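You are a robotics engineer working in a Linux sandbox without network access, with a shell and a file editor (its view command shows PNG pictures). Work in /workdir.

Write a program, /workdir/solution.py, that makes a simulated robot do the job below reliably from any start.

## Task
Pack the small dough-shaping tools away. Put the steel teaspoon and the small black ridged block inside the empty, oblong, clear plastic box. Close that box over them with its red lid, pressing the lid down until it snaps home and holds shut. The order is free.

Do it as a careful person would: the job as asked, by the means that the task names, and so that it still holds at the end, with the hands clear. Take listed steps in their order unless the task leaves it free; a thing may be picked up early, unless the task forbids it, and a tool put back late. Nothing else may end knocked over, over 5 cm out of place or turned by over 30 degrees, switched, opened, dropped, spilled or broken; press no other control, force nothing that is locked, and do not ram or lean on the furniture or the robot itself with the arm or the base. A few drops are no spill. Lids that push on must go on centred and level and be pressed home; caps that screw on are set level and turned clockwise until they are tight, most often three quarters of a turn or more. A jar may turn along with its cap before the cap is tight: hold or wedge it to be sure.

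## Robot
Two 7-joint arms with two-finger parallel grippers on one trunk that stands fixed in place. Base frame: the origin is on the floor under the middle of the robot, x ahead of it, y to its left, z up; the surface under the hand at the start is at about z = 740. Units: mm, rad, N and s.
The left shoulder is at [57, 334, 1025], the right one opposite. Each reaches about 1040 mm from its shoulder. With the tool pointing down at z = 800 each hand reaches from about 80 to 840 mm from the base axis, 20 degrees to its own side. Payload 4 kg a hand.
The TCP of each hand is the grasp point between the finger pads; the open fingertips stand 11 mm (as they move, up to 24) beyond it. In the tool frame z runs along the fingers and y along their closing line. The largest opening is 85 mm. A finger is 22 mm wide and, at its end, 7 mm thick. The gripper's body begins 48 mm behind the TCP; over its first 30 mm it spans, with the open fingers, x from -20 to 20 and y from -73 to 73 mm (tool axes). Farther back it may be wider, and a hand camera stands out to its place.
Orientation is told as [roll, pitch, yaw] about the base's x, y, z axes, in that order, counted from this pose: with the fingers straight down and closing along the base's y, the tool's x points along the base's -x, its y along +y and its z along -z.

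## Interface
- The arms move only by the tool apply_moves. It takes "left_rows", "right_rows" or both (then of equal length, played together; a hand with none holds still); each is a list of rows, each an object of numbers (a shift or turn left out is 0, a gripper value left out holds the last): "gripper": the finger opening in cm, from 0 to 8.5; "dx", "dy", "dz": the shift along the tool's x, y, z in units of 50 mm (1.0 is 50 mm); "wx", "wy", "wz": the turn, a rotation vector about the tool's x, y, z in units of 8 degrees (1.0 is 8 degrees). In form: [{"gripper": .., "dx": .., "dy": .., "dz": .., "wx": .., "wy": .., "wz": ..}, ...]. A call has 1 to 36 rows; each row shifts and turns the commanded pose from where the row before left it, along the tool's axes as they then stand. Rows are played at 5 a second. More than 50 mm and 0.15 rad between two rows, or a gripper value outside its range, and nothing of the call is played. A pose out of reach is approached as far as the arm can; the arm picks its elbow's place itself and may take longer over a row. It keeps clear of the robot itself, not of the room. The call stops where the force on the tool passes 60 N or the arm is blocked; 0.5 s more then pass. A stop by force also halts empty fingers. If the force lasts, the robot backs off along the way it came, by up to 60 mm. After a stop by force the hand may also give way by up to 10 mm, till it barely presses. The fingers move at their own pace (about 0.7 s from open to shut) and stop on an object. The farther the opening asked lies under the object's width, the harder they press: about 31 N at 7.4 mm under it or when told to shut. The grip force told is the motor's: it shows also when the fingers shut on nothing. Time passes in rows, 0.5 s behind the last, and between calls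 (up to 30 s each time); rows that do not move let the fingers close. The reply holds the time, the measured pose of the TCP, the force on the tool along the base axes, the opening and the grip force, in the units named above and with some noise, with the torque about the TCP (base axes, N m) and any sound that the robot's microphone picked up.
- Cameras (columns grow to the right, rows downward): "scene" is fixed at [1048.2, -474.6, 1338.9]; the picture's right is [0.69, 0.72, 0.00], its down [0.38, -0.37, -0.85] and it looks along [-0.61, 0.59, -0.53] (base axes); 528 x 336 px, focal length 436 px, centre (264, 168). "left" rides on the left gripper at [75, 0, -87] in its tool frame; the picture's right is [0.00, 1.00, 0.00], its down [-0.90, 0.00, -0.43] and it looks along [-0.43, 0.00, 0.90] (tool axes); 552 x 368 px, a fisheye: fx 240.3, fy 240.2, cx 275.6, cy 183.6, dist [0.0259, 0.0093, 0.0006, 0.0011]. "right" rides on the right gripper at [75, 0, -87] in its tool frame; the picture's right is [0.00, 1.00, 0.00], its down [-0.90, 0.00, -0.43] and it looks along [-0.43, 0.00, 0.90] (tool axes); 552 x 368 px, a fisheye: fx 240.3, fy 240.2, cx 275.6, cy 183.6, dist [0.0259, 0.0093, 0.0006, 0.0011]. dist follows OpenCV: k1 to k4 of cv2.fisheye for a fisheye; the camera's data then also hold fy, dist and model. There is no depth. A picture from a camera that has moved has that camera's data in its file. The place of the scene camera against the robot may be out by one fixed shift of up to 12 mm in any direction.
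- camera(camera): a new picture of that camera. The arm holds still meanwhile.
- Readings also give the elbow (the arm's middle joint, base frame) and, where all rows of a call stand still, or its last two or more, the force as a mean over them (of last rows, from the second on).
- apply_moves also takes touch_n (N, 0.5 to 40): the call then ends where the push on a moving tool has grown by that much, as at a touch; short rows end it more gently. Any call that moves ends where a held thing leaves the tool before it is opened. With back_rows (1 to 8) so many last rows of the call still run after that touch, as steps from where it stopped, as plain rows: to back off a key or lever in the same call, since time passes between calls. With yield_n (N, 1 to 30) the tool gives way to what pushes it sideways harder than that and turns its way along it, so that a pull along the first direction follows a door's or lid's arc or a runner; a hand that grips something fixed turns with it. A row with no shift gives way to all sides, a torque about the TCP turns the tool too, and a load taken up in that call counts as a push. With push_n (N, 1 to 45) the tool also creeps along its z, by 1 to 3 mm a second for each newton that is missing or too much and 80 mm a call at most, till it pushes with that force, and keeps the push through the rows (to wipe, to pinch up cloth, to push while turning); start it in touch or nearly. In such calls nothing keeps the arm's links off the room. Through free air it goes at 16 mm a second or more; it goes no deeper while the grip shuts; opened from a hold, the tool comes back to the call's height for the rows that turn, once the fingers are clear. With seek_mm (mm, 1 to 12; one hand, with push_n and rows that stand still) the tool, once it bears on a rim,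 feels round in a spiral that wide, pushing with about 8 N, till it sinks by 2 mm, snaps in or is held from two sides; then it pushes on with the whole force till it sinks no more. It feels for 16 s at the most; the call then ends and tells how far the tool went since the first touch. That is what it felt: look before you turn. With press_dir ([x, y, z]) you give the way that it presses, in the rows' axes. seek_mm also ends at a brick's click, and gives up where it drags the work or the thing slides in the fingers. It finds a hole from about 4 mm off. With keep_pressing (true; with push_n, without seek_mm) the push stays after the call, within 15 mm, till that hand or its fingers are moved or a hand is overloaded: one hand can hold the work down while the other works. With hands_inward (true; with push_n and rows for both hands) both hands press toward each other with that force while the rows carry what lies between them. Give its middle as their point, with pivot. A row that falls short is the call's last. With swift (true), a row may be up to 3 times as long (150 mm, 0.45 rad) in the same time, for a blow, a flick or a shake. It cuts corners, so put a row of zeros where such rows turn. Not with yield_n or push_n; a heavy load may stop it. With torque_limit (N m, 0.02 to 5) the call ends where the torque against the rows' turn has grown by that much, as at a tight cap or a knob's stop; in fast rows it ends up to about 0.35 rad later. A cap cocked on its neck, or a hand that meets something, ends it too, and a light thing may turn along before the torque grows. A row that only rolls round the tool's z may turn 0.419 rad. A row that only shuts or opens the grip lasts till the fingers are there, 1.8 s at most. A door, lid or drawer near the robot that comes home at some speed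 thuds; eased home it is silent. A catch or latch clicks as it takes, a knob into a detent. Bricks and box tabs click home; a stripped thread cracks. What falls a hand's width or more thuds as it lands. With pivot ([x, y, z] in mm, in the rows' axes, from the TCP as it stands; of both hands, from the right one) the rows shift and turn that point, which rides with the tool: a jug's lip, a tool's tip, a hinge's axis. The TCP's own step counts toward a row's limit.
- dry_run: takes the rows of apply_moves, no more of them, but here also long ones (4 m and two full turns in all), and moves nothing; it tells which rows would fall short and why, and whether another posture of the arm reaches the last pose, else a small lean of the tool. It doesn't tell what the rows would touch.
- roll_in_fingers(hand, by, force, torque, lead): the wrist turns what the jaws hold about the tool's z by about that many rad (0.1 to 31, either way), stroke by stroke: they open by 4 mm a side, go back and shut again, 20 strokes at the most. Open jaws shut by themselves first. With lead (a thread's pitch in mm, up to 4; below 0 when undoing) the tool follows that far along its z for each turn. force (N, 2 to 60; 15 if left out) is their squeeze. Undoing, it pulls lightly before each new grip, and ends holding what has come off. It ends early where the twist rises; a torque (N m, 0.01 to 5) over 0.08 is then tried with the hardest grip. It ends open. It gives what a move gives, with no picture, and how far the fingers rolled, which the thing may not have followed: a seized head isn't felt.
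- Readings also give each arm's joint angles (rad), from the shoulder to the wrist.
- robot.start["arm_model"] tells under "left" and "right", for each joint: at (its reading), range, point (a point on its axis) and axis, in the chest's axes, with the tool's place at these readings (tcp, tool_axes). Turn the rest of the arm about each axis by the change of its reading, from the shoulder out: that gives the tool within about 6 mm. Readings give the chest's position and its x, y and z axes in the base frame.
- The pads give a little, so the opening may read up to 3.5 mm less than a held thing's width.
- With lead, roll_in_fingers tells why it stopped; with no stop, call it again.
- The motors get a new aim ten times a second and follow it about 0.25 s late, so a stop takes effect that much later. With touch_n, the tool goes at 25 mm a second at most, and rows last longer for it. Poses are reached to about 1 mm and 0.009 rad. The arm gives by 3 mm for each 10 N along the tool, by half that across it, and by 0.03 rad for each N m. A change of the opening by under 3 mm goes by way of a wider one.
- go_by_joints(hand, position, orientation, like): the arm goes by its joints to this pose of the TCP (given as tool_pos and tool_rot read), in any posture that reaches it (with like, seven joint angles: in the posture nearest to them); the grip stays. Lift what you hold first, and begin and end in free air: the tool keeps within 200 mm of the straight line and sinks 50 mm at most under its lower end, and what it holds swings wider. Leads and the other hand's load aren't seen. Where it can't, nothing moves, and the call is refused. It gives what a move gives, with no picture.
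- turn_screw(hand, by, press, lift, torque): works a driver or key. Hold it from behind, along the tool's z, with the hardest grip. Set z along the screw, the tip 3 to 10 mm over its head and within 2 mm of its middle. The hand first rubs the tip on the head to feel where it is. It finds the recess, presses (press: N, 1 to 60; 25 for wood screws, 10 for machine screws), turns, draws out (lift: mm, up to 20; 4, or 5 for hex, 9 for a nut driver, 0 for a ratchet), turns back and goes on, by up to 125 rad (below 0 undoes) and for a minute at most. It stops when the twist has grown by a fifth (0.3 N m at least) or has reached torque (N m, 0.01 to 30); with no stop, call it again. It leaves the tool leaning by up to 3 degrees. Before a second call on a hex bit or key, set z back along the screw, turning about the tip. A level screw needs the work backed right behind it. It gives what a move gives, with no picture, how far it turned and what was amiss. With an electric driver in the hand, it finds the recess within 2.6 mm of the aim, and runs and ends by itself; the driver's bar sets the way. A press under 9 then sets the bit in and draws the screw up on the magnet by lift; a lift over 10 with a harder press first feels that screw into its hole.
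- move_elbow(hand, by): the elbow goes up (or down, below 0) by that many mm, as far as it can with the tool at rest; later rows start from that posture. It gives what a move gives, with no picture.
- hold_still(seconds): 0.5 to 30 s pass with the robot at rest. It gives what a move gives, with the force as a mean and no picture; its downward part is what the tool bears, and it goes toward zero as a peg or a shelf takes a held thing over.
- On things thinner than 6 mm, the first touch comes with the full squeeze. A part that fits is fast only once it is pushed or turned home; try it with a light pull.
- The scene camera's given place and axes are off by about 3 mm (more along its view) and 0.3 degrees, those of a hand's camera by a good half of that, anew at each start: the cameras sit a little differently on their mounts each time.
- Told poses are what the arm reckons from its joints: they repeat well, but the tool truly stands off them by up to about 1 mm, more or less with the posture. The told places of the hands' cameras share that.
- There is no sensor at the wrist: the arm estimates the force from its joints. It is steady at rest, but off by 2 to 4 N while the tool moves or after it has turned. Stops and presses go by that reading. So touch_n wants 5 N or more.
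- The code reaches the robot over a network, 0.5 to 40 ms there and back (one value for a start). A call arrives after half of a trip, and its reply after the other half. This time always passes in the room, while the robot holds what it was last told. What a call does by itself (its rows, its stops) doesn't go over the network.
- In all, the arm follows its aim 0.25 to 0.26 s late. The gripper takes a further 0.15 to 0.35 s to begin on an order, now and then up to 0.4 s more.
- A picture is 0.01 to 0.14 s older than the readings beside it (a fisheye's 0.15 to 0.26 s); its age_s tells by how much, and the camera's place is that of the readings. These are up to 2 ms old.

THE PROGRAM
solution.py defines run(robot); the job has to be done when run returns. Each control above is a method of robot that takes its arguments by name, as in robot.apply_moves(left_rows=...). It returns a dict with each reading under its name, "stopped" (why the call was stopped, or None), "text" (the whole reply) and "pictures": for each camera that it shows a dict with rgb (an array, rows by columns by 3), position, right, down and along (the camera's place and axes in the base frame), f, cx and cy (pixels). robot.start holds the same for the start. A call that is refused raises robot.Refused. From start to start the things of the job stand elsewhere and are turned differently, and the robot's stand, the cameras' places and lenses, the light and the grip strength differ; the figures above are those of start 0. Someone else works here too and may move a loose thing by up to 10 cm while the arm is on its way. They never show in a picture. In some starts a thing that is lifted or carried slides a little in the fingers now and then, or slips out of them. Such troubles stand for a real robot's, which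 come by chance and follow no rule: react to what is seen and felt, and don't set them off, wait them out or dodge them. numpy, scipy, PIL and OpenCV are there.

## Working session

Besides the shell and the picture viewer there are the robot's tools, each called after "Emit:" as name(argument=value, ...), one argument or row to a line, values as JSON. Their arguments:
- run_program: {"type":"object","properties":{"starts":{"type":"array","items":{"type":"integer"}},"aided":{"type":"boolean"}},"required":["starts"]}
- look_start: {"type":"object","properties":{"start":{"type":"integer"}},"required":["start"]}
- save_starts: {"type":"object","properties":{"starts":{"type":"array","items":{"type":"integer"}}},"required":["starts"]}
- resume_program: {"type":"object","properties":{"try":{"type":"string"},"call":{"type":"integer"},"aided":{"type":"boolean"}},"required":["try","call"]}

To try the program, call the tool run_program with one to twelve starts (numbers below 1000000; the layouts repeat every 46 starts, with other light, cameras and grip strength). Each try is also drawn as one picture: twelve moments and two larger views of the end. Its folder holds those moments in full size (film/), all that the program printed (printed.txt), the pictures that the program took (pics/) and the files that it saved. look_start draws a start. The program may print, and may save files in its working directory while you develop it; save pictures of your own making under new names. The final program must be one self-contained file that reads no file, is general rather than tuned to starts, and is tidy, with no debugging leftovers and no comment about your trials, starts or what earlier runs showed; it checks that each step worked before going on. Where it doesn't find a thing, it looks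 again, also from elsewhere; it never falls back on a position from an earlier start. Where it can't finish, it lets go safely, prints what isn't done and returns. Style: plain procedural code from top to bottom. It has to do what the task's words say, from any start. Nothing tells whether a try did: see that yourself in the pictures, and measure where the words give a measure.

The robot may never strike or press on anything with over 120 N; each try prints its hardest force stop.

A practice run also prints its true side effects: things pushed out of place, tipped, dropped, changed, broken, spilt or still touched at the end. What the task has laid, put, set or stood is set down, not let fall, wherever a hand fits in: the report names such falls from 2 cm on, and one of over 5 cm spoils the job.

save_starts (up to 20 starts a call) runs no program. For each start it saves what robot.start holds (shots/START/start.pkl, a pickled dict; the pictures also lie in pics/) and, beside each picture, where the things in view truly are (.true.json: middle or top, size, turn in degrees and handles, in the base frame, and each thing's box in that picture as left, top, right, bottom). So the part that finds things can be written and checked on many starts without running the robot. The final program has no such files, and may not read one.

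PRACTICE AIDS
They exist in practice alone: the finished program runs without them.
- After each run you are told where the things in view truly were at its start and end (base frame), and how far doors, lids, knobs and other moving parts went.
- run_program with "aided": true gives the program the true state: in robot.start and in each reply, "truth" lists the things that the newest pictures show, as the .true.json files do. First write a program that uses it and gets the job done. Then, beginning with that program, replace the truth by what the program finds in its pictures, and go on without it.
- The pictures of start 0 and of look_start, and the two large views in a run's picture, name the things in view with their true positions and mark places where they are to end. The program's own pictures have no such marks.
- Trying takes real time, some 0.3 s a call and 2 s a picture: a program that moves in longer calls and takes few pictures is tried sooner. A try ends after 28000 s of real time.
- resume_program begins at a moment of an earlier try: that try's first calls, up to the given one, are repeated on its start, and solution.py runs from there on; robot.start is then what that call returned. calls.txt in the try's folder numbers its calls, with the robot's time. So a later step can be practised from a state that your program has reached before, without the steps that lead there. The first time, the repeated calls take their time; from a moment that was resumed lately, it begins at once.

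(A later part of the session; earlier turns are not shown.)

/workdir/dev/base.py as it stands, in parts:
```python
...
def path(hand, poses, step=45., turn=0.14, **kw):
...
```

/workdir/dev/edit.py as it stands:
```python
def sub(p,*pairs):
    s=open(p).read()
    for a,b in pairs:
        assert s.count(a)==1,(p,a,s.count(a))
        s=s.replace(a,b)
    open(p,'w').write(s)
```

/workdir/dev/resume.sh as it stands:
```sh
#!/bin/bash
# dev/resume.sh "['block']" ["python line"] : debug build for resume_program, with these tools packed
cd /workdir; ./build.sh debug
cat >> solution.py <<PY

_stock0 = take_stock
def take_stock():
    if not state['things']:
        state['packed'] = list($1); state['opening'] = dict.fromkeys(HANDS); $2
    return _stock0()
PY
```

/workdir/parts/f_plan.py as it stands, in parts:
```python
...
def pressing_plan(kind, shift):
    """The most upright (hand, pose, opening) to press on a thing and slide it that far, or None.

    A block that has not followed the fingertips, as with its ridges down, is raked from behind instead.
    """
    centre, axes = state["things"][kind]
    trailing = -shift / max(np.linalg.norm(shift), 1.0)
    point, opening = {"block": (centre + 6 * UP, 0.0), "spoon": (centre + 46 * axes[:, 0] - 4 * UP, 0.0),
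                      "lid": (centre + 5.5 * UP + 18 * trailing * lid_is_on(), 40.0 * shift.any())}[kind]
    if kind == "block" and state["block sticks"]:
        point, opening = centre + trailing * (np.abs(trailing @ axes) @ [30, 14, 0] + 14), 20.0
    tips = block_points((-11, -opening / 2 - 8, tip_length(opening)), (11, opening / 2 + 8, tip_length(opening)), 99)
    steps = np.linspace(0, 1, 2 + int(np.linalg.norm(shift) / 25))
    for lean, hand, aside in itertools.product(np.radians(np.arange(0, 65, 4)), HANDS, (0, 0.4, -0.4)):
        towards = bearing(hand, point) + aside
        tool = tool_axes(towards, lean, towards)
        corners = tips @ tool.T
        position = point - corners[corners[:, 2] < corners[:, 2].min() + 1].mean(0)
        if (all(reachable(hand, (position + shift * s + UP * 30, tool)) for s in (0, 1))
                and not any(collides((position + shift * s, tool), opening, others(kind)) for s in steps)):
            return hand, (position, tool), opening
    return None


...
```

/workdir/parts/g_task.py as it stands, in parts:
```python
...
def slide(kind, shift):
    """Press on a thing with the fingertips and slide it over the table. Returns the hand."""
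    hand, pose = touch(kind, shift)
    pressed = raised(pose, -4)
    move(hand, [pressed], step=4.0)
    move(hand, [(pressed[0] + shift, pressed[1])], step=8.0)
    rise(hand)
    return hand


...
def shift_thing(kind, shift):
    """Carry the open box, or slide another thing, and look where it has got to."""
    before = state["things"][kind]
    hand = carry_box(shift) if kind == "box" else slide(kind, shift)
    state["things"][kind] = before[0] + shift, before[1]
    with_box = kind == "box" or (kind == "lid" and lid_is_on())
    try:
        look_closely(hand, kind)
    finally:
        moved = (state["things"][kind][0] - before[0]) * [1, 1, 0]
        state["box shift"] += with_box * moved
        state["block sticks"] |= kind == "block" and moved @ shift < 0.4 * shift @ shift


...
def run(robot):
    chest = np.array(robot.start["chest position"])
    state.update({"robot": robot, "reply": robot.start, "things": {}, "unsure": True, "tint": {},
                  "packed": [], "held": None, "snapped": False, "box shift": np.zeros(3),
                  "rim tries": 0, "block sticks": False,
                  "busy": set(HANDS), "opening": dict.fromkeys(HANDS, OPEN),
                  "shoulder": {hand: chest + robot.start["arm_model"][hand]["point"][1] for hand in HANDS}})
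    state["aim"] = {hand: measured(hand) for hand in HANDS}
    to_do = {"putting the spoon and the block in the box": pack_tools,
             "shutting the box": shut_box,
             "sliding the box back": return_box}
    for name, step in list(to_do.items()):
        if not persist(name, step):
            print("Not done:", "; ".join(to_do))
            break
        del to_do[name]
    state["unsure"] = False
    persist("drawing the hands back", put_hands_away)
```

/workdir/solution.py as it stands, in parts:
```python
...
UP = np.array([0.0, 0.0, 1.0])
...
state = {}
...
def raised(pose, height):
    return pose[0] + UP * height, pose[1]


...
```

```bash
cd /workdir && for r in $(ls -d runs/* | tail -2); do echo == $r; grep -v "spot lid\|spot box\|MEASURE\|in hand\|edge" $r/trace.txt | cut -c1-150 | head -48; done
```

```text
== runs/044_start96
  #16 survey block at [879.  324.4 747. ] yaw 63 err [-0.   5.4] 1.0 truez 754.0 tilt 90
  #16 survey lid at [ 782.  -269.3  753. ] yaw -90 err [2.  0.7] 0.0 truez 753.0 tilt 3
  #16 survey box at [729.8 130.2 801. ] yaw 76 err [-2.2  4.2] 0.2 truez 770.0 tilt 0
  #16 rearrange ['block'] ('block', array([-135.,    0.,    0.]))
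  #18 spot block at [876.  323.3 747. ] yaw 62 err [-3.   4.3] 0.2 truez 754.0 tilt 90
  #18 rearrange ['block'] ('block', array([-135.,    0.,    0.]))
      #22 t=170.4 left stop=row 4 (left hand): TOUCH [] F=[0.7, -0.5, 2.1] w=0.0
  #22 touch_down 14.56305721435831 z 794.1 w 0.0
  #22 touch block left lean 20
  #28 spot block None (true [878.0, 317.0, 754.0])
  #30 spot block at [888.2 323.1 747. ] yaw 62 err [10.2  6.1] -0.2 truez 754.0 tilt 90
  #30 shifted block [-135.    0.    0.] box shift [0. 0. 0.]
  #30 rearrange ['block'] ('block', array([-150.,    0.,    0.]))
  #32 spot block at [875.6 321.9 747. ] yaw 62 err [-2.4  4.9] -0.2 truez 754.0 tilt 90
  #32 rearrange ['block'] ('block', array([-135.,    0.,    0.]))
  #36 touch_down None z 766.2 w 20.4
While putting the spoon and the block in the box: the fingertips missed the block
  #46 spot block at [874.1 319.2 747. ] yaw 62 err [-3.9  2.2] 0.1 truez 754.0 tilt 90
  #46 plan block ('left', 0.35, 1, 1)
  #48 spot block at [877.1 323.9 747. ] yaw 62 err [-0.9  6.9] 0.2 truez 754.0 tilt 90
  #48 rearrange ['block'] ('block', array([-135.,    0.,    0.]))
  #50 spot block at [874.6 320.5 747. ] yaw 62 err [-3.4  3.5] 0.3 truez 754.0 tilt 90
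  #50 rearrange ['block'] ('block', array([-135.,    0.,    0.]))
  #54 touch_down None z 766.4 w 19.9
While putting the spoon and the block in the box: the fingertips missed the block
  #64 spot block at [875.3 320.9 747. ] yaw 63 err [-2.7  3.9] 0.5 truez 754.0 tilt 90
  #64 plan block ('left', 0.35, 1, 1)
  #66 spot block at [877.  324.2 747. ] yaw 62 err [-1.   7.2] 0.2 truez 754.0 tilt 90
  #70 touch_down None z 762.8 w 79.9
  #71 grip left block 60.0
  #77 touch_down None z 777.0 w 60.0
  #78 released [array([731.2, 128.8, 776. ])]
  #82 spot block None (true [749.0, 127.0, 758.0])
  #82 in box block True
  #82 rim breaks 0.07 at 6
  #82 rearrange ['lid'] ('lid', array([-135.,  150.,    0.]))
  #85 rearrange ['lid'] ('lid', array([-135.,  150.,    0.]))
      #89 t=274.2 right stop=row 8 (right hand): TOUCH [] F=[-0.7, 1.3, 2.3] w=40.1
  #89 touch_down 0.5461218858021084 z 782.4 w 40.1
  #89 touch lid right lean 4
  #95 shifted lid [-135.  150.    0.] box shift [0. 0. 0.]
  #108 touch_down None z 768.7 w 40.1
  #112 grip left lid 49.9
      #123 t=337.6 left stop=row 3 (left hand): TOUCH [] F=[-1.9, -1.6, 0.3] w=49.9
  #123 touch_down -3.130193651277409 z 808.3 w 49.9
  #124 released [array([751.7, 213.7, 807.8])]
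      #133 t=352.2 left stop=row 8 (left hand): TOUCH [] F=[-0.7, 2.6, 1.8] w=0.0
  #133 touch_down -1.6363520850167106 z 829.1 w 0.0
== runs/045_start96
  #16 survey block at [873.2 308.1 747. ] yaw 65 err [2.2 3.1] 1.9 truez 746.0 tilt 180
  #16 survey lid at [ 782.3 -269.5  753. ] yaw -90 err [2.3 0.5] 0.0 truez 753.0 tilt 3
  #16 survey box at [729.4 130.4 801. ] yaw 76 err [-2.6  4.4] 0.2 truez 770.0 tilt 0
  #16 plan block ('left', 0.35, 1, 1)
  #18 spot block at [871.3 308.2 747. ] yaw 65 err [0.3 3.2] 1.7 truez 746.0 tilt 180
  #22 touch_down None z 762.1 w 79.9
  #23 grip left block 60.0
  #29 touch_down None z 780.9 w 60.0
  #30 released [array([732.3, 127.7, 781.1])]
  #34 spot block None (true [758.0, 122.0, 758.0])
  #34 in box block True
  #34 rim breaks 0.06 at 5
  #34 rearrange ['lid'] ('lid', array([-135.,  150.,    0.]))
  #37 rearrange ['lid'] ('lid', array([-135.,  150.,    0.]))
      #41 t=364.8 right stop=row 8 (right hand): TOUCH [] F=[-0.8, 1.2, 1.6] w=40.1
  #41 touch_down 0.6461218858021311 z 782.5 w 40.1
  #41 touch lid right lean 4
  #47 shifted lid [-135.  150.    0.] box shift [0. 0. 0.]
  #60 touch_down None z 767.2 w 40.1
  #64 grip left lid 49.9
      #67 t=414.1 left stop=row 7 (left hand): the held thing left the tool [] F=[-1.7, -2.2, -0.1] w=0.0
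While shutting the box: the left hand stopped short: stopped in row 7 (left hand): the held thing left the tool; the commanded pose is now the measure
  #68 released [array([648.7, -36.9, 867.2])]
  #87 touch_down None z 768.8 w 40.1
  #91 grip left lid 49.9
      #104 t=486.3 left stop=row 3 (left hand): TOUCH [] F=[-1.1, -0.8, 3.1] w=49.9
  #104 touch_down -3.335167750754181 z 809.1 w 49.9
  #105 released [array([751.4, 211.6, 810.9])]
      #114 t=502.1 left stop=row 8 (left hand): TOUCH [] F=[0.7, 1.3, 2.9] w=0.0
  #114 touch_down -1.6363520850167106 z 829.1 w 0.0
  #114 touch lid left lean 0
      #116 t=504.1 left stop= ['heard: snap'] F=[-3.1, 1.4, 16.7] w=0.0
END clock 508.6 calls 118 cpu 14
```

```bash
cd /workdir && python - <<'EOF'
import sys; sys.path.insert(0,'dev')
from edit import sub
sub('parts/f_plan.py',
('''    if kind == "block" and state["block sticks"]:
        point, opening = centre + trailing * (np.abs(trailing @ axes) @ [30, 14, 0] + 14), 20.0
''','''    if kind in state["to rake"]:
        point, opening = centre - 7 * UP + trailing * (np.abs(trailing @ axes) @ [30, 14, 0] + 14), 20.0
'''))
sub('parts/g_task.py',
('''        state["block sticks"] |= kind == "block" and moved @ shift < 0.4 * shift @ shift
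''','''        if kind == "block" and moved @ shift < 0.4 * shift @ shift:
            state["to rake"].add(kind)
'''),
('"block sticks": False','"to rake": set()'),
('''    pressed = raised(pose, -4)
''','''    pressed = raised(pose, 4 if kind in state["to rake"] else -4)
'''))
EOF
dev/resume.sh "['spoon']" "state['to rake'].add('block'); global PITCHES; PITCHES = (0.0, 0.17, -0.17)"; cat >> solution.py <<'EOF'
shut_box = return_box = lambda: True
EOF
```

```text
1428 solution.py
```

Emit:
resume_program(
  try="043_start96",
  call=79,
  aided=true,
)

```text
start 96: the program ran to its end; ended at 249 s after 75 calls; force stops 0; side effects: none; picture: runs/046_start96/film.png
truly, at the start (base frame, mm): teaspoon middle [767.0, 465.0, 747.0], turned 56.0 degrees; food box top [729.0, 127.0, 744.0], turned -104.0 degrees; small ridged block middle [881.0, 311.0, 746.0], turned -75.0 degrees; food box middle [729.0, 127.0, 770.0], turned -104.0 degrees
truly, at the end (base frame, mm): teaspoon middle [731.0, 126.0, 751.0], turned -103.0 degrees; food box top [732.0, 126.0, 744.0], turned -104.0 degrees; small ridged block middle [751.0, 127.0, 750.0], turned -105.0 degrees; food box middle [732.0, 126.0, 770.0], turned -104.0 degrees; lid middle [780.0, -270.0, 753.0], turned -90.0 degrees
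While putting the spoon and the block in the box: the block did not go down into the box
END clock 248.7 calls 75 cpu 11
```

Emit:
resume_program(
  try="043_start96",
  call=191,
  aided=true,
)

```text
start 96: the program ran to its end; ended at 373 s after 47 calls; force stops 0; side effects: none; picture: runs/047_start96/film.png
truly, at the start (base frame, mm): teaspoon middle [767.0, 465.0, 747.0], turned 56.0 degrees; food box top [729.0, 127.0, 744.0], turned -104.0 degrees; small ridged block middle [881.0, 311.0, 746.0], turned -75.0 degrees; food box middle [729.0, 127.0, 770.0], turned -104.0 degrees
truly, at the end (base frame, mm): teaspoon middle [737.0, 125.0, 751.0], turned -104.0 degrees; food box top [732.0, 126.0, 744.0], turned -104.0 degrees; small ridged block middle [745.0, 125.0, 760.0], turned -102.0 degrees; food box middle [732.0, 126.0, 770.0], turned -104.0 degrees; lid middle [780.0, -270.0, 753.0], turned -90.0 degrees
END clock 373.0 calls 47 cpu 10
```

Emit:
run_program(
  starts=[95,98,101,94],
  aided=true,
)

```text
start 95: the program ran to its end; ended at 131 s after 63 calls; force stops 0; side effects: none; picture: runs/048_start95/film.png
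truly, at the start (base frame, mm): teaspoon middle [965.0, 156.0, 747.0], turned 156.0 degrees; food box top [803.0, 85.0, 744.0], turned -66.0 degrees; small ridged block middle [929.0, -10.0, 746.0], turned -98.0 degrees; food box middle [803.0, 85.0, 770.0], turned -66.0 degrees
truly, at the end (base frame, mm): teaspoon middle [965.0, 156.0, 747.0], turned 156.0 degrees; food box top [652.0, 38.0, 744.0], turned -67.0 degrees; small ridged block middle [652.0, 39.0, 750.0], turned -70.0 degrees; food box middle [652.0, 38.0, 770.0], turned -67.0 degrees; lid middle [730.0, -170.0, 753.0], turned -90.0 degrees
END clock 131.3 calls 63 cpu 19

start 98: the program ran to its end; ended at 186 s after 101 calls; force stops 0; side effects: none; picture: runs/048_start98/film.png
truly, at the start (base frame, mm): teaspoon middle [619.0, 371.0, 747.0], turned 32.0 degrees; food box top [691.0, -1.0, 744.0], turned 140.0 degrees; small ridged block middle [913.0, 142.0, 746.0], turned -7.0 degrees; food box middle [691.0, -1.0, 770.0], turned 140.0 degrees
truly, at the end (base frame, mm): teaspoon middle [619.0, 371.0, 747.0], turned 32.0 degrees; food box top [632.0, -31.0, 744.0], turned 140.0 degrees; small ridged block middle [629.0, -32.0, 750.0], turned 139.0 degrees; food box middle [632.0, -31.0, 770.0], turned 140.0 degrees; lid middle [730.0, -220.0, 753.0], turned -90.0 degrees
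#37 t=76.0 left stop=row 9 (left hand): the held thing left the tool [] F=[1.1, -1.2, -0.2] w=0.0
While putting the spoon and the block in the box: the left hand stopped short: stopped in row 9 (left hand): the held thing left the tool; the commanded pose is now the measured one
#56 t=108.0 left stop=row 11 (left hand): the held thing left the tool [] F=[-3.4, 0.3, 1.0] w=0.0
While putting the spoon and the block in the box: the left hand stopped short: stopped in row 11 (left hand): the held thing left the tool; the commanded pose is now the measured one
END clock 185.6 calls 101 cpu 20

start 101: the program ran to its end; ended at 119 s after 62 calls; force stops 0; side effects: none; picture: runs/048_start101/film.png
truly, at the start (base frame, mm): teaspoon middle [747.0, 172.0, 747.0], turned 57.0 degrees; food box top [891.0, -56.0, 744.0], turned 41.0 degrees; small ridged block middle [936.0, 228.0, 746.0], turned 147.0 degrees; food box middle [891.0, -56.0, 770.0], turned 41.0 degrees
truly, at the end (base frame, mm): teaspoon middle [747.0, 172.0, 747.0], turned 57.0 degrees; food box top [697.0, 53.0, 746.0], turned 40.0 degrees; small ridged block middle [699.0, 51.0, 752.0], turned 42.0 degrees; food box middle [698.0, 52.0, 772.0], turned 40.0 degrees; lid middle [780.0, -270.0, 753.0], turned -90.0 degrees
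END clock 119.1 calls 62 cpu 16

start 94: the program ran to its end; ended at 181 s after 101 calls; force stops 0; side effects: none; picture: runs/048_start94/film.png
truly, at the start (base frame, mm): teaspoon middle [796.0, 145.0, 747.0], turned -128.0 degrees; food box top [620.0, -25.0, 744.0], turned 106.0 degrees; small ridged block middle [871.0, -193.0, 746.0], turned -80.0 degrees; food box middle [620.0, -25.0, 770.0], turned 106.0 degrees; lid middle [730.0, -270.0, 753.0], turned -90.0 degrees
truly, at the end (base frame, mm): teaspoon middle [798.0, 146.0, 747.0], turned -133.0 degrees; food box top [620.0, -25.0, 744.0], turned 106.0 degrees; small ridged block middle [619.0, -26.0, 750.0], turned -76.0 degrees; food box middle [620.0, -25.0, 770.0], turned 106.0 degrees; lid middle [730.0, -270.0, 753.0], turned -90.0 degrees
While putting the spoon and the block in the box: the block is out of sight
END clock 180.6 calls 101 cpu 22
```

```bash
cd /workdir && for r in $(ls -d runs/* | tail -6); do echo == $r; grep -v "spot lid\|spot box\|MEASURE\|in hand\|edge\|TOUCH\|survey\|rim br" $r/trace.txt | cut -c1-150 | head -28; done
```

```text
== runs/046_start96
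  #16 rearrange ['block'] ('block', array([-135.,    0.,    0.]))
  #18 spot block at [875.6 322.4 747. ] yaw 63 err [-3.4  3.4] 0.7 truez 754.0 tilt 90
  #18 rearrange ['block'] ('block', array([-135.,    0.,    0.]))
  #22 touch_down -0.24068886669385847 z 766.4 w 19.7
  #22 touch block left lean 28
  #28 spot block at [754.7 330.5 747. ] yaw 90 err [-6.3  4.5] 0.8 truez 754.0 tilt 90
  #28 shifted block [-135.    0.    0.] box shift [0. 0. 0.]
  #28 plan block ('left', 0.0, 1, 1)
  #30 spot block at [753.1 329.2 747. ] yaw 89 err [-7.9  3.2] 0.2 truez 754.0 tilt 90
  #34 touch_down None z 759.4 w 79.9
  #35 grip left block 60.0
  #41 touch_down 35.58077278544022 z 813.1 w 60.0
While putting the spoon and the block in the box: the block did not go down into the box
  #45 touch_down 4.780772785440149 z 765.3 w 60.0
  #46 released [array([753.1, 329.6, 765.2])]
  #56 spot block at [751.1 331.5 747. ] yaw 89 err [-8.9  2.5] 0.9 truez 754.0 tilt 90
  #56 plan block ('left', 0.0, 1, 1)
  #58 spot block at [751.3 330.6 747. ] yaw 89 err [-8.7  1.6] 1.0 truez 754.0 tilt 90
  #62 touch_down None z 759.5 w 79.9
  #63 grip left block 60.0
  #69 touch_down -0.6192272145598281 z 776.9 w 60.0
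  #70 released [array([732.3, 128.7, 776.8])]
  #74 spot block None (true [751.0, 127.0, 750.0])
  #74 in box block True
END clock 248.7 calls 75 cpu 11
== runs/047_start96
  #16 rearrange ['block'] ('block', array([-135.,    0.,    0.]))
  #18 spot block at [870.3 307.6 747. ] yaw 63 err [-0.7  2.6] -0.0 truez 746.0 tilt 180
  #18 rearrange ['block'] ('block', array([-135.,    0.,    0.]))
  #22 touch_down -0.14068886669383573 z 766.5 w 19.9
  #22 touch block left lean 28
  #28 spot block at [754.3 311.4 747. ] yaw 87 err [-116.7    6.4] 23.9 truez 746.0 tilt 180
  #28 shifted block [-135.    0.    0.] box shift [0. 0. 0.]
  #28 plan block ('left', 0.0, 1, 1)
  #30 spot block at [754.1 311.6 747. ] yaw 87 err [-116.9    6.6] 24.4 truez 746.0 tilt 180
  #34 touch_down None z 759.3 w 80.4
  #35 grip left block 60.0
  #41 touch_down -0.7192272145598508 z 776.8 w 60.0
  #42 released [array([732. , 128.2, 776.7])]
  #46 spot block None (true [745.0, 125.0, 760.0])
  #46 in box block True
END clock 373.0 calls 47 cpu 10
== runs/048_start101
  #16 rearrange ['block'] ('box', array([-195.,  105.,    0.]))
  #19 rearrange ['block'] ('box', array([-195.,  105.,    0.]))
  #23 touch_down None z 803.3 w 34.8
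  #24 grip right box 7.9
  #26 released [array([635.9,  52.7, 808.3])]
  #30 shifted box [-195.  105.    0.] box shift [-193.3  107.     0. ]
  #30 rearrange ['block'] ('block', array([-195.,   45.,    0.]))
  #33 spot block at [935.8 228.3 747. ] yaw 148 err [-0.2  0.3] 0.5 truez 746.0 tilt 0
  #33 rearrange ['block'] ('block', array([-195.,   45.,    0.]))
  #37 touch_down -0.33820628059061164 z 764.8 w 19.9
  #37 touch block left lean 44
  #43 spot block at [760.3 278.7 747. ] yaw 125 err [ 0.3 -0.3] 1.7 truez 746.0 tilt 0
  #43 shifted block [-195.   45.    0.] box shift [-193.3  107.     0. ]
  #43 plan block ('left', 0.0, 1, 1)
  #45 spot block at [759.8 277.6 747. ] yaw 125 err [-0.2 -1.4] 1.7 truez 746.0 tilt 0
  #49 touch_down None z 759.3 w 80.4
  #50 grip left block 60.8
  #56 touch_down None z 771.7 w 60.4
  #57 released [array([698.4,  51.8, 771.7])]
  #61 spot block None (true [699.0, 51.0, 752.0])
  #61 in box block True
END clock 119.1 calls 62 cpu 16
== runs/048_start94
  #16 rearrange ['block'] ('block', array([-165.,  300.,    0.]))
  #19 spot block at [ 873.3 -193.1  747. ] yaw 98 err [ 2.3 -0.1] -1.9 truez 746.0 tilt 0
  #19 rearrange ['block'] ('block', array([-165.,  315.,    0.]))
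  #23 touch_down -0.09485627695516996 z 766.6 w 20.0
  #23 touch block right lean 24
  #30 spot block None (true [814.0, -179.0, 746.0])
  #32 spot block None (true [814.0, -179.0, 746.0])
  #34 spot block None (true [814.0, -179.0, 746.0])
While putting the spoon and the block in the box: the block is out of sight
  #41 spot block None (true [814.0, -179.0, 746.0])
  #43 spot block None (true [814.0, -179.0, 746.0])
  #45 spot block None (true [814.0, -179.0, 746.0])
  #47 spot block None (true [814.0, -179.0, 746.0])
  #47 in box block False
  #49 spot block None (true [814.0, -179.0, 746.0])
  #49 in box block False
  #51 spot block None (true [814.0, -179.0, 746.0])
  #51 in box block False
  #53 spot block None (true [814.0, -179.0, 746.0])
  #53 in box block False
  #67 rearrange ['block'] ('block', array([-105.,  285.,    0.]))
  #70 spot block at [ 814.8 -178.9  747. ] yaw 101 err [0.8 0.1] 0.2 truez 746.0 tilt 0
  #70 rearrange ['block'] ('block', array([-105.,  285.,    0.]))
  #74 touch_down 5.486603156758292 z 771.9 w 20.0
  #74 touch block right lean 16
  #81 spot block at [718.7  83.4 747. ] yaw 104 err [2.7 2.4] 2.9 truez 746.0 tilt 0
  #81 shifted block [-105.  285.    0.] box shift [0. 0. 0.]
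  #81 plan block ('left', 0.0, 1, 1)
== runs/048_start95
  #16 rearrange ['block'] ('box', array([-150.,  -45.,    0.]))
  #18 rearrange ['block'] ('box', array([-150.,  -45.,    0.]))
  #22 touch_down None z 803.8 w 35.3
  #23 grip left box 7.6
  #25 released [array([600.2,  57.1, 807.6])]
  #29 shifted box [-150.  -45.    0.] box shift [-151.3  -46.2    0. ]
  #29 rearrange ['block'] ('block', array([-195.,  360.,    0.]))
  #32 spot block at [931.5 -12.8 747. ] yaw 78 err [ 2.5 -2.8] -4.4 truez 746.0 tilt 0
  #32 rearrange ['block'] ('block', array([-195.,  345.,    0.]))
  #37 touch_down -0.3432479730762452 z 763.3 w 20.4
  #37 touch block left lean 52
  #44 spot block at [734.8 319.3 747. ] yaw 90 err [-2.2  0.3] -2.0 truez 746.0 tilt 0
  #44 shifted block [-195.  345.    0.] box shift [-151.3  -46.2    0. ]
  #44 plan block ('left', 0.0, 1, 1)
  #46 spot block at [735.5 317.3 747. ] yaw 92 err [-1.5 -1.7] -0.0 truez 746.0 tilt 0
  #50 touch_down None z 760.7 w 80.4
  #51 grip left block 59.9
  #57 touch_down None z 772.6 w 59.9
  #58 released [array([651.1,  39.2, 772.9])]
  #62 spot block None (true [652.0, 39.0, 750.0])
  #62 in box block True
END clock 131.3 calls 63 cpu 19
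== runs/048_start98
  #16 rearrange ['block'] ('block', array([-180.,   75.,    0.]))
  #18 spot block at [913.2 141.4 747. ] yaw -11 err [ 0.2 -0.6] -3.6 truez 746.0 tilt 0
  #18 rearrange ['block'] ('block', array([-180.,   60.,    0.]))
  #22 touch_down -0.703654950463033 z 765.0 w 20.0
  #22 touch block left lean 40
  #28 spot block at [744.  191.3 747. ] yaw -0 err [ 1.  -0.7] -0.1 truez 746.0 tilt 0
  #28 shifted block [-180.   60.    0.] box shift [0. 0. 0.]
  #28 plan block ('left', 0.0, 1, 1)
  #30 spot block at [741.7 192.6 747. ] yaw 3 err [-1.3  0.6] 2.6 truez 746.0 tilt 0
  #34 touch_down None z 761.2 w 80.5
  #35 grip left block 60.5
      #37 t=76.0 left stop=row 9 (left hand): the held thing left the tool [] F=[1.1, -1.2, -0.2] w=0.0
While putting the spoon and the block in the box: the left hand stopped short: stopped in row 9 (left hand): the held thing left the tool; the command
  #38 released [array([717. , 125.9, 846.5])]
  #47 spot block at [734.9 173.9 747. ] yaw 14 err [-0.1  0.9] -1.8 truez 746.0 tilt 0
  #47 plan block ('left', 0.0, 1, 1)
  #49 spot block at [732.5 172.1 747. ] yaw 15 err [-2.5 -0.9] -1.1 truez 746.0 tilt 0
  #53 touch_down None z 759.1 w 80.0
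  #54 grip left block 60.0
      #56 t=108.0 left stop=row 11 (left hand): the held thing left the tool [] F=[-3.4, 0.3, 1.0] w=0.0
While putting the spoon and the block in the box: the left hand stopped short: stopped in row 11 (left hand): the held thing left the tool; the comman
  #57 released [array([701.3,  85.8, 843.1])]
  #66 spot block at [727.4  54.1 747. ] yaw 112 err [-0.6 -1.9] -0.4 truez 746.0 tilt 180
  #66 rearrange ['block'] ('box', array([-60., -30.,   0.]))
  #69 rearrange ['block'] ('box', array([-60., -30.,   0.]))
  #74 touch_down None z 801.6 w 35.6
  #75 grip left box 7.6
  #77 released [array([605.9, -62.3, 805.9])]
```

```bash
cd /workdir && cat build.sh && wc -l parts/*.py && cat parts/a_head.py parts/b_geom.py parts/c_motion.py
```

```text
#!/bin/bash
# ./build.sh | ./build.sh debug | ./build.sh debug "['drop lid near']" SEED
cd /workdir; cat parts/*.py > solution.py
[ "$1" = debug ] && cat dev/debug_tail.py >> solution.py
[ -n "$2" ] && sed "s/os_faults = FAULTLIST/$2/; s/+ SEED/+ ${3:-0}/" dev/faults.py >> solution.py
python -c "import ast;ast.parse(open('/workdir/solution.py').read())" && wc -l solution.py
   53 parts/a_head.py
   98 parts/b_geom.py
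  133 parts/c_motion.py
  307 parts/d_vision.py
  103 parts/e_look.py
  287 parts/f_plan.py
  383 parts/g_task.py
 1364 total
"""Pack the teaspoon and the ridged block into the clear box and snap its red lid shut.

The hand cameras find the things. What lies out of reach is drawn nearer under a fingertip; a box
that was drawn nearer is slid back once it is shut. The lid is held by its tab, hooked over the
box's near end, swung level and pressed home. Every step is checked and, if need be, tried again.

Lengths are mm and angles rad, in the base frame. A pose is (position, rotation matrix).
"""
import functools
import itertools

import cv2
import numpy as np
from scipy import ndimage, optimize
from scipy.spatial.transform import Rotation

HANDS = ("left", "right")
TOOLS = ("block", "spoon")
UP = np.array([0.0, 0.0, 1.0])
TOOL_DOWN = np.diag([-1.0, 1.0, -1.0])
CAMERA_AT = np.array([75.0, 0.0, -87.0])
WRIST_TO_TCP = 309.5
REACH = 722.0  # shoulder to wrist, with the elbow still a little bent
OPEN = 85.0
REST = {"left": (480.0, 380.0, 1000.0), "right": (480.0, -330.0, 1000.0)}
EASY_POSTURE = [0.0, 0.5, 0.0, 1.4, 0.0, 1.3, 0.0]

TABLE = 740.0
FLOOR = TABLE + 4  # of the box
RIM = TABLE + 61
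TRAVEL_Z = 860.0
AREA = ((420.0, 1120.0), (-480.0, 720.0))  # where things are looked for: x range, y range

# Footprints (length, width, corner radius), tops, and the heights of the things' own frames.
SHAPE = {"block": (60, 28, 2), "spoon": (140, 29, 14), "lid": (170, 98, 27), "box": (161, 89, 23)}
TOP = {"block": TABLE + 13, "spoon": TABLE + 14, "lid": TABLE + 27, "box": RIM}
HEIGHT = {"block": TABLE + 7, "spoon": TABLE + 7, "lid": TABLE + 13, "box": RIM}
BULK = {"block": [((-31, -15, -7), (31, 15, 7))], "lid": [((-88, -50, -9), (86, 50, 9))],
        "spoon": [((-72, -4, -5), (24, 4, 7)), ((22, -15, -7), (72, 15, 5))]}
LEAST_LIKENESS = {"block": 0.76, "spoon": 0.62, "lid": 0.45, "box": 0.25}

# Openings on the way down to a thing, on it, and to let it go.
GRIP = {"block": (80.0, 60.0, 72.0), "spoon": (36.0, 6.0, 14.0), "box": (35.0, 7.0, 35.0), "lid": (60.0, 50.0, 60.0)}
PITCHES = (0.0, 0.17, -0.17, 0.35, -0.35)
LID_IN_HAND = np.array([93.9, 0.0, 9.3]), np.diag([1.0, -1.0, -1.0])  # held by its tab, in the tool frame

state = {}


class Setback(Exception):
    """A step did not work this time."""


# ---------------------------------------------------------------- geometry

def turn(vector):
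    return Rotation.from_rotvec(vector).as_matrix()


def heading(angle):
    return np.array([np.cos(angle), np.sin(angle), 0.0])


def wrap(angle):
    return (angle + np.pi) % (2 * np.pi) - np.pi


def yaw_of(pose):
    return np.arctan2(pose[1][1, 0], pose[1][0, 0])


def tool_axes(azimuth, lean=0.0, towards=0.0):
    """Fingers down with the camera on the side `azimuth`, then swung by `lean` to point `towards`."""
    return turn(np.cross(heading(towards), UP) * lean) @ turn(UP * (azimuth + np.pi)) @ TOOL_DOWN


def swing_and_azimuth(axes):
    """The inverse of tool_axes: the swing as a rotation vector, and the camera's azimuth."""
    normal = np.cross(-UP, axes[:, 2])
    size = np.linalg.norm(normal)
    swing = normal * np.arctan2(size, -axes[2, 2]) / max(size, 1e-9)
    camera_side = turn(-swing) @ axes[:, 0]
    return swing, np.arctan2(camera_side[1], camera_side[0])


def tip_length(opening):
    """How far the fingertips stand beyond the TCP; they swing on their links."""
    return np.sqrt(57.5 ** 2 - (opening / 2 - 5.5) ** 2) - 33.0


def gripper_blocks(opening):
    """The gripper as blocks (low corner, high corner) in the tool frame."""
    half, tip = opening / 2, tip_length(opening)
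    side = [((-11, half, tip - 20), (11, half + 8, tip)),
            ((-12, half, tip - 45), (12, half + 15, tip - 20)),
            ((-20, half, tip - 60), (20, half + 31, tip - 45)),
            ((-20, half, -78), (20, max(half + 31, 64), tip - 60))]
    mirrored = [((a[0], -b[1], a[2]), (b[0], -a[1], b[2])) for a, b in side]
    return side + mirrored + [((-20, -40, -78), (20, 40, -54)), ((-40, -45, -200), (40, 45, -70))]


def block_points(low, high, spacing):
    counts = [int(np.ceil((b - a) / spacing)) + 1 for a, b in zip(low, high)]
    return np.array(list(itertools.product(*map(np.linspace, low, high, counts))))


@functools.lru_cache
def gripper_points(opening):
    return np.concatenate([block_points(low, high, 6.0) for low, high in gripper_blocks(opening)])


def shoulder(hand):
    return state["shoulder"][hand]


def bearing(hand, point):
    offset = point - shoulder(hand)
    return np.arctan2(offset[1], offset[0])


def wrist(pose):
    return pose[0] - WRIST_TO_TCP * pose[1][:, 2]


def wrist_roll(hand, pose):
    """The roll of the hand against its arm: 0 with the camera facing away from the shoulder."""
    return wrap(swing_and_azimuth(pose[1])[1] - bearing(hand, wrist(pose)))


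def reachable(hand, pose, spare=0.0):
    return (np.linalg.norm(wrist(pose) - shoulder(hand)) < REACH - spare
            and abs(wrist_roll(hand, pose)) < 2.45)


def compose(pose, inner):
    return pose[0] + pose[1] @ inner[0], pose[1] @ inner[1]


def inverse(pose):
    return -pose[1].T @ pose[0], pose[1].T


def raised(pose, height):
    return pose[0] + UP * height, pose[1]


def apart(one, other):
    """How far two places of an oblong thing differ, its turn counted in."""
    return np.linalg.norm((one[0] - other[0])[:2]) + 25 * abs(wrap(2 * (yaw_of(one) - yaw_of(other))))


# ---------------------------------------------------------------- motion

def reading(hand, name):
    return np.array(state["reply"][f"{hand}_{name}"], float)


def measured(hand):
    axes = Rotation.from_euler("xyz", reading(hand, "tool_rot")).as_matrix() @ TOOL_DOWN
    return reading(hand, "tool_pos"), axes


def rows_between(start, end, step):
    spin = Rotation.from_matrix(start[1].T @ end[1]).as_rotvec()
    count = int(max(1, np.ceil(np.linalg.norm(end[0] - start[0]) / step),
                    np.ceil(np.linalg.norm(spin) / 0.14)))
    rows = []
    for i in range(count):
        shift = (start[1] @ turn(spin * i / count)).T @ (end[0] - start[0])
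        values = np.r_[shift / 50, spin / np.radians(8)] / count
        rows.append(dict(zip(("dx", "dy", "dz", "wx", "wy", "wz"), values.tolist())))
    return rows


def play(hand, rows, **options):
    """Play one call's rows. Returns why the hand stopped short, or None."""
    reply = state["reply"] = state["robot"].apply_moves(**{f"{hand}_rows": rows}, **options)
    state["snapped"] |= "snap" in reply["text"]
    why = reply["stopped"] or ("out of reach" if "out of reach" in reply["text"] else None)
    if why:
        state["aim"][hand] = measured(hand)
    return why


def follow(hand, poses, step=40.0, **options):
    """Move straight from pose to pose. Returns why the hand stopped short, or None."""
    stops = [state["aim"][hand]] + list(poses)
    rows = [row for a, b in zip(stops, stops[1:]) for row in rows_between(a, b, step)]
    state["aim"][hand] = stops[-1]
    for first in range(0, len(rows), 36):
        why = play(hand, rows[first:first + 36], **options)
        if why:
            return why
    return None


def move(hand, poses, step=40.0):
    """Move straight from pose to pose; a Setback if the hand doesn't get there."""
    why = follow(hand, poses, step)
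    if why == "out of reach" and np.linalg.norm(state["aim"][hand][0] - poses[-1][0]) < 40:
        why = follow(hand, poses[-1:], step)
    if why:
        raise Setback(f"the {hand} hand stopped short: {why}")


def touch_down(hand, pose, above, below=0.0):
    """Go down to a pose, the last stretch by feel. Returns how far above it the hand met something, or None."""
    move(hand, [raised(pose, above)], step=20.0)
    why = follow(hand, [raised(pose, -below)], step=4.0, touch_n=5)
    if why and "force" not in why:
        raise Setback(f"the {hand} hand stopped short: {why}")
    return measured(hand)[0][2] - pose[0][2] if why else None


def set_opening(hand, opening):
    if state["opening"][hand] != opening:
        state["opening"][hand] = None if play(hand, [{"gripper": opening / 10}]) else opening


def within_reach(hand, pose):
    """The pose, drawn level towards the shoulder as far as the arm needs."""
    offset = wrist(pose) - shoulder(hand)
    level = np.hypot(*offset[:2])
    excess = max(0.0, level - np.sqrt((REACH + 4) ** 2 - offset[2] ** 2))
    return pose[0] - excess * offset * [1, 1, 0] / level, pose[1]


def rise(hand):
    follow(hand, [raised(state["aim"][hand], 62)], step=15.0)


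def go_over(hand, goal, height, step):
    """Go over the things to a pose, rolling the wrist the way round that its joint allows."""
    start = state["aim"][hand]
    joints = reading(hand, "joint angles")
    roll = (joints[6] + joints[4] * np.cos(joints[5])) * (1 if hand == "right" else -1)
    swing_a, azimuth_a = swing_and_azimuth(start[1])
    expected = bearing(hand, wrist(start)) + roll
    azimuth_a = expected + wrap(azimuth_a - expected)
    swing_b = swing_and_azimuth(goal[1])[0]
    azimuth_b = bearing(hand, wrist(goal)) + wrist_roll(hand, goal)
    a, b = (p + UP * max(0.0, height - p[2]) for p in (start[0], goal[0]))
    count = 1 + int(max(np.linalg.norm(b - a) / step,
                        np.hypot(azimuth_b - azimuth_a, np.linalg.norm(swing_b - swing_a)) / 0.13))
    way = [within_reach(hand, (a + (b - a) * s,
                               turn(swing_a + (swing_b - swing_a) * s)
                               @ tool_axes(azimuth_a + (azimuth_b - azimuth_a) * s)))
           for s in np.linspace(0, 1, count + 1)]
    move(hand, way + [goal], step=step + 5)


def rest(hand):
    """Draw a hand back, and out of the shoulder's reversed posture, which shortens its reach."""
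    pose = np.array(REST[hand]), tool_axes(0.0)
    go_over(hand, pose, TRAVEL_Z, 40.0)
    if reading(hand, "joint angles")[1] < 0:
        state["reply"] = state["robot"].go_by_joints(hand=hand, position=list(REST[hand]),
                                                     orientation=[0.0, 0.0, np.pi], like=EASY_POSTURE)
        state["aim"][hand] = measured(hand)
    state["busy"].discard(hand)


def travel(hand, goal, height=TRAVEL_Z, step=40.0):
    """Bring a hand to a pose, with the other one out of its way."""
    for other in state["busy"] - {hand}:
        rest(other)
    state["busy"].add(hand)
    go_over(hand, goal, height, step)


def view_pose(hand, target, distance, azimuth, sight):
    """The most upright pose from which the camera sees the target along `sight` (tool axes), or None."""
    towards = bearing(hand, target)
    sight = np.array(sight) / np.linalg.norm(sight)
    for lean in np.radians(np.arange(0, 61, 3)):
        axes = tool_axes(azimuth, lean, towards)
        position = target - axes @ (sight * distance + CAMERA_AT)
        back = -axes @ sight
        pose = position + back * max(0.0, 850 - position[2]) / max(back[2], 0.5), axes
        if reachable(hand, pose) and pose[0][2] > 849:
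            return pose
    return None
```

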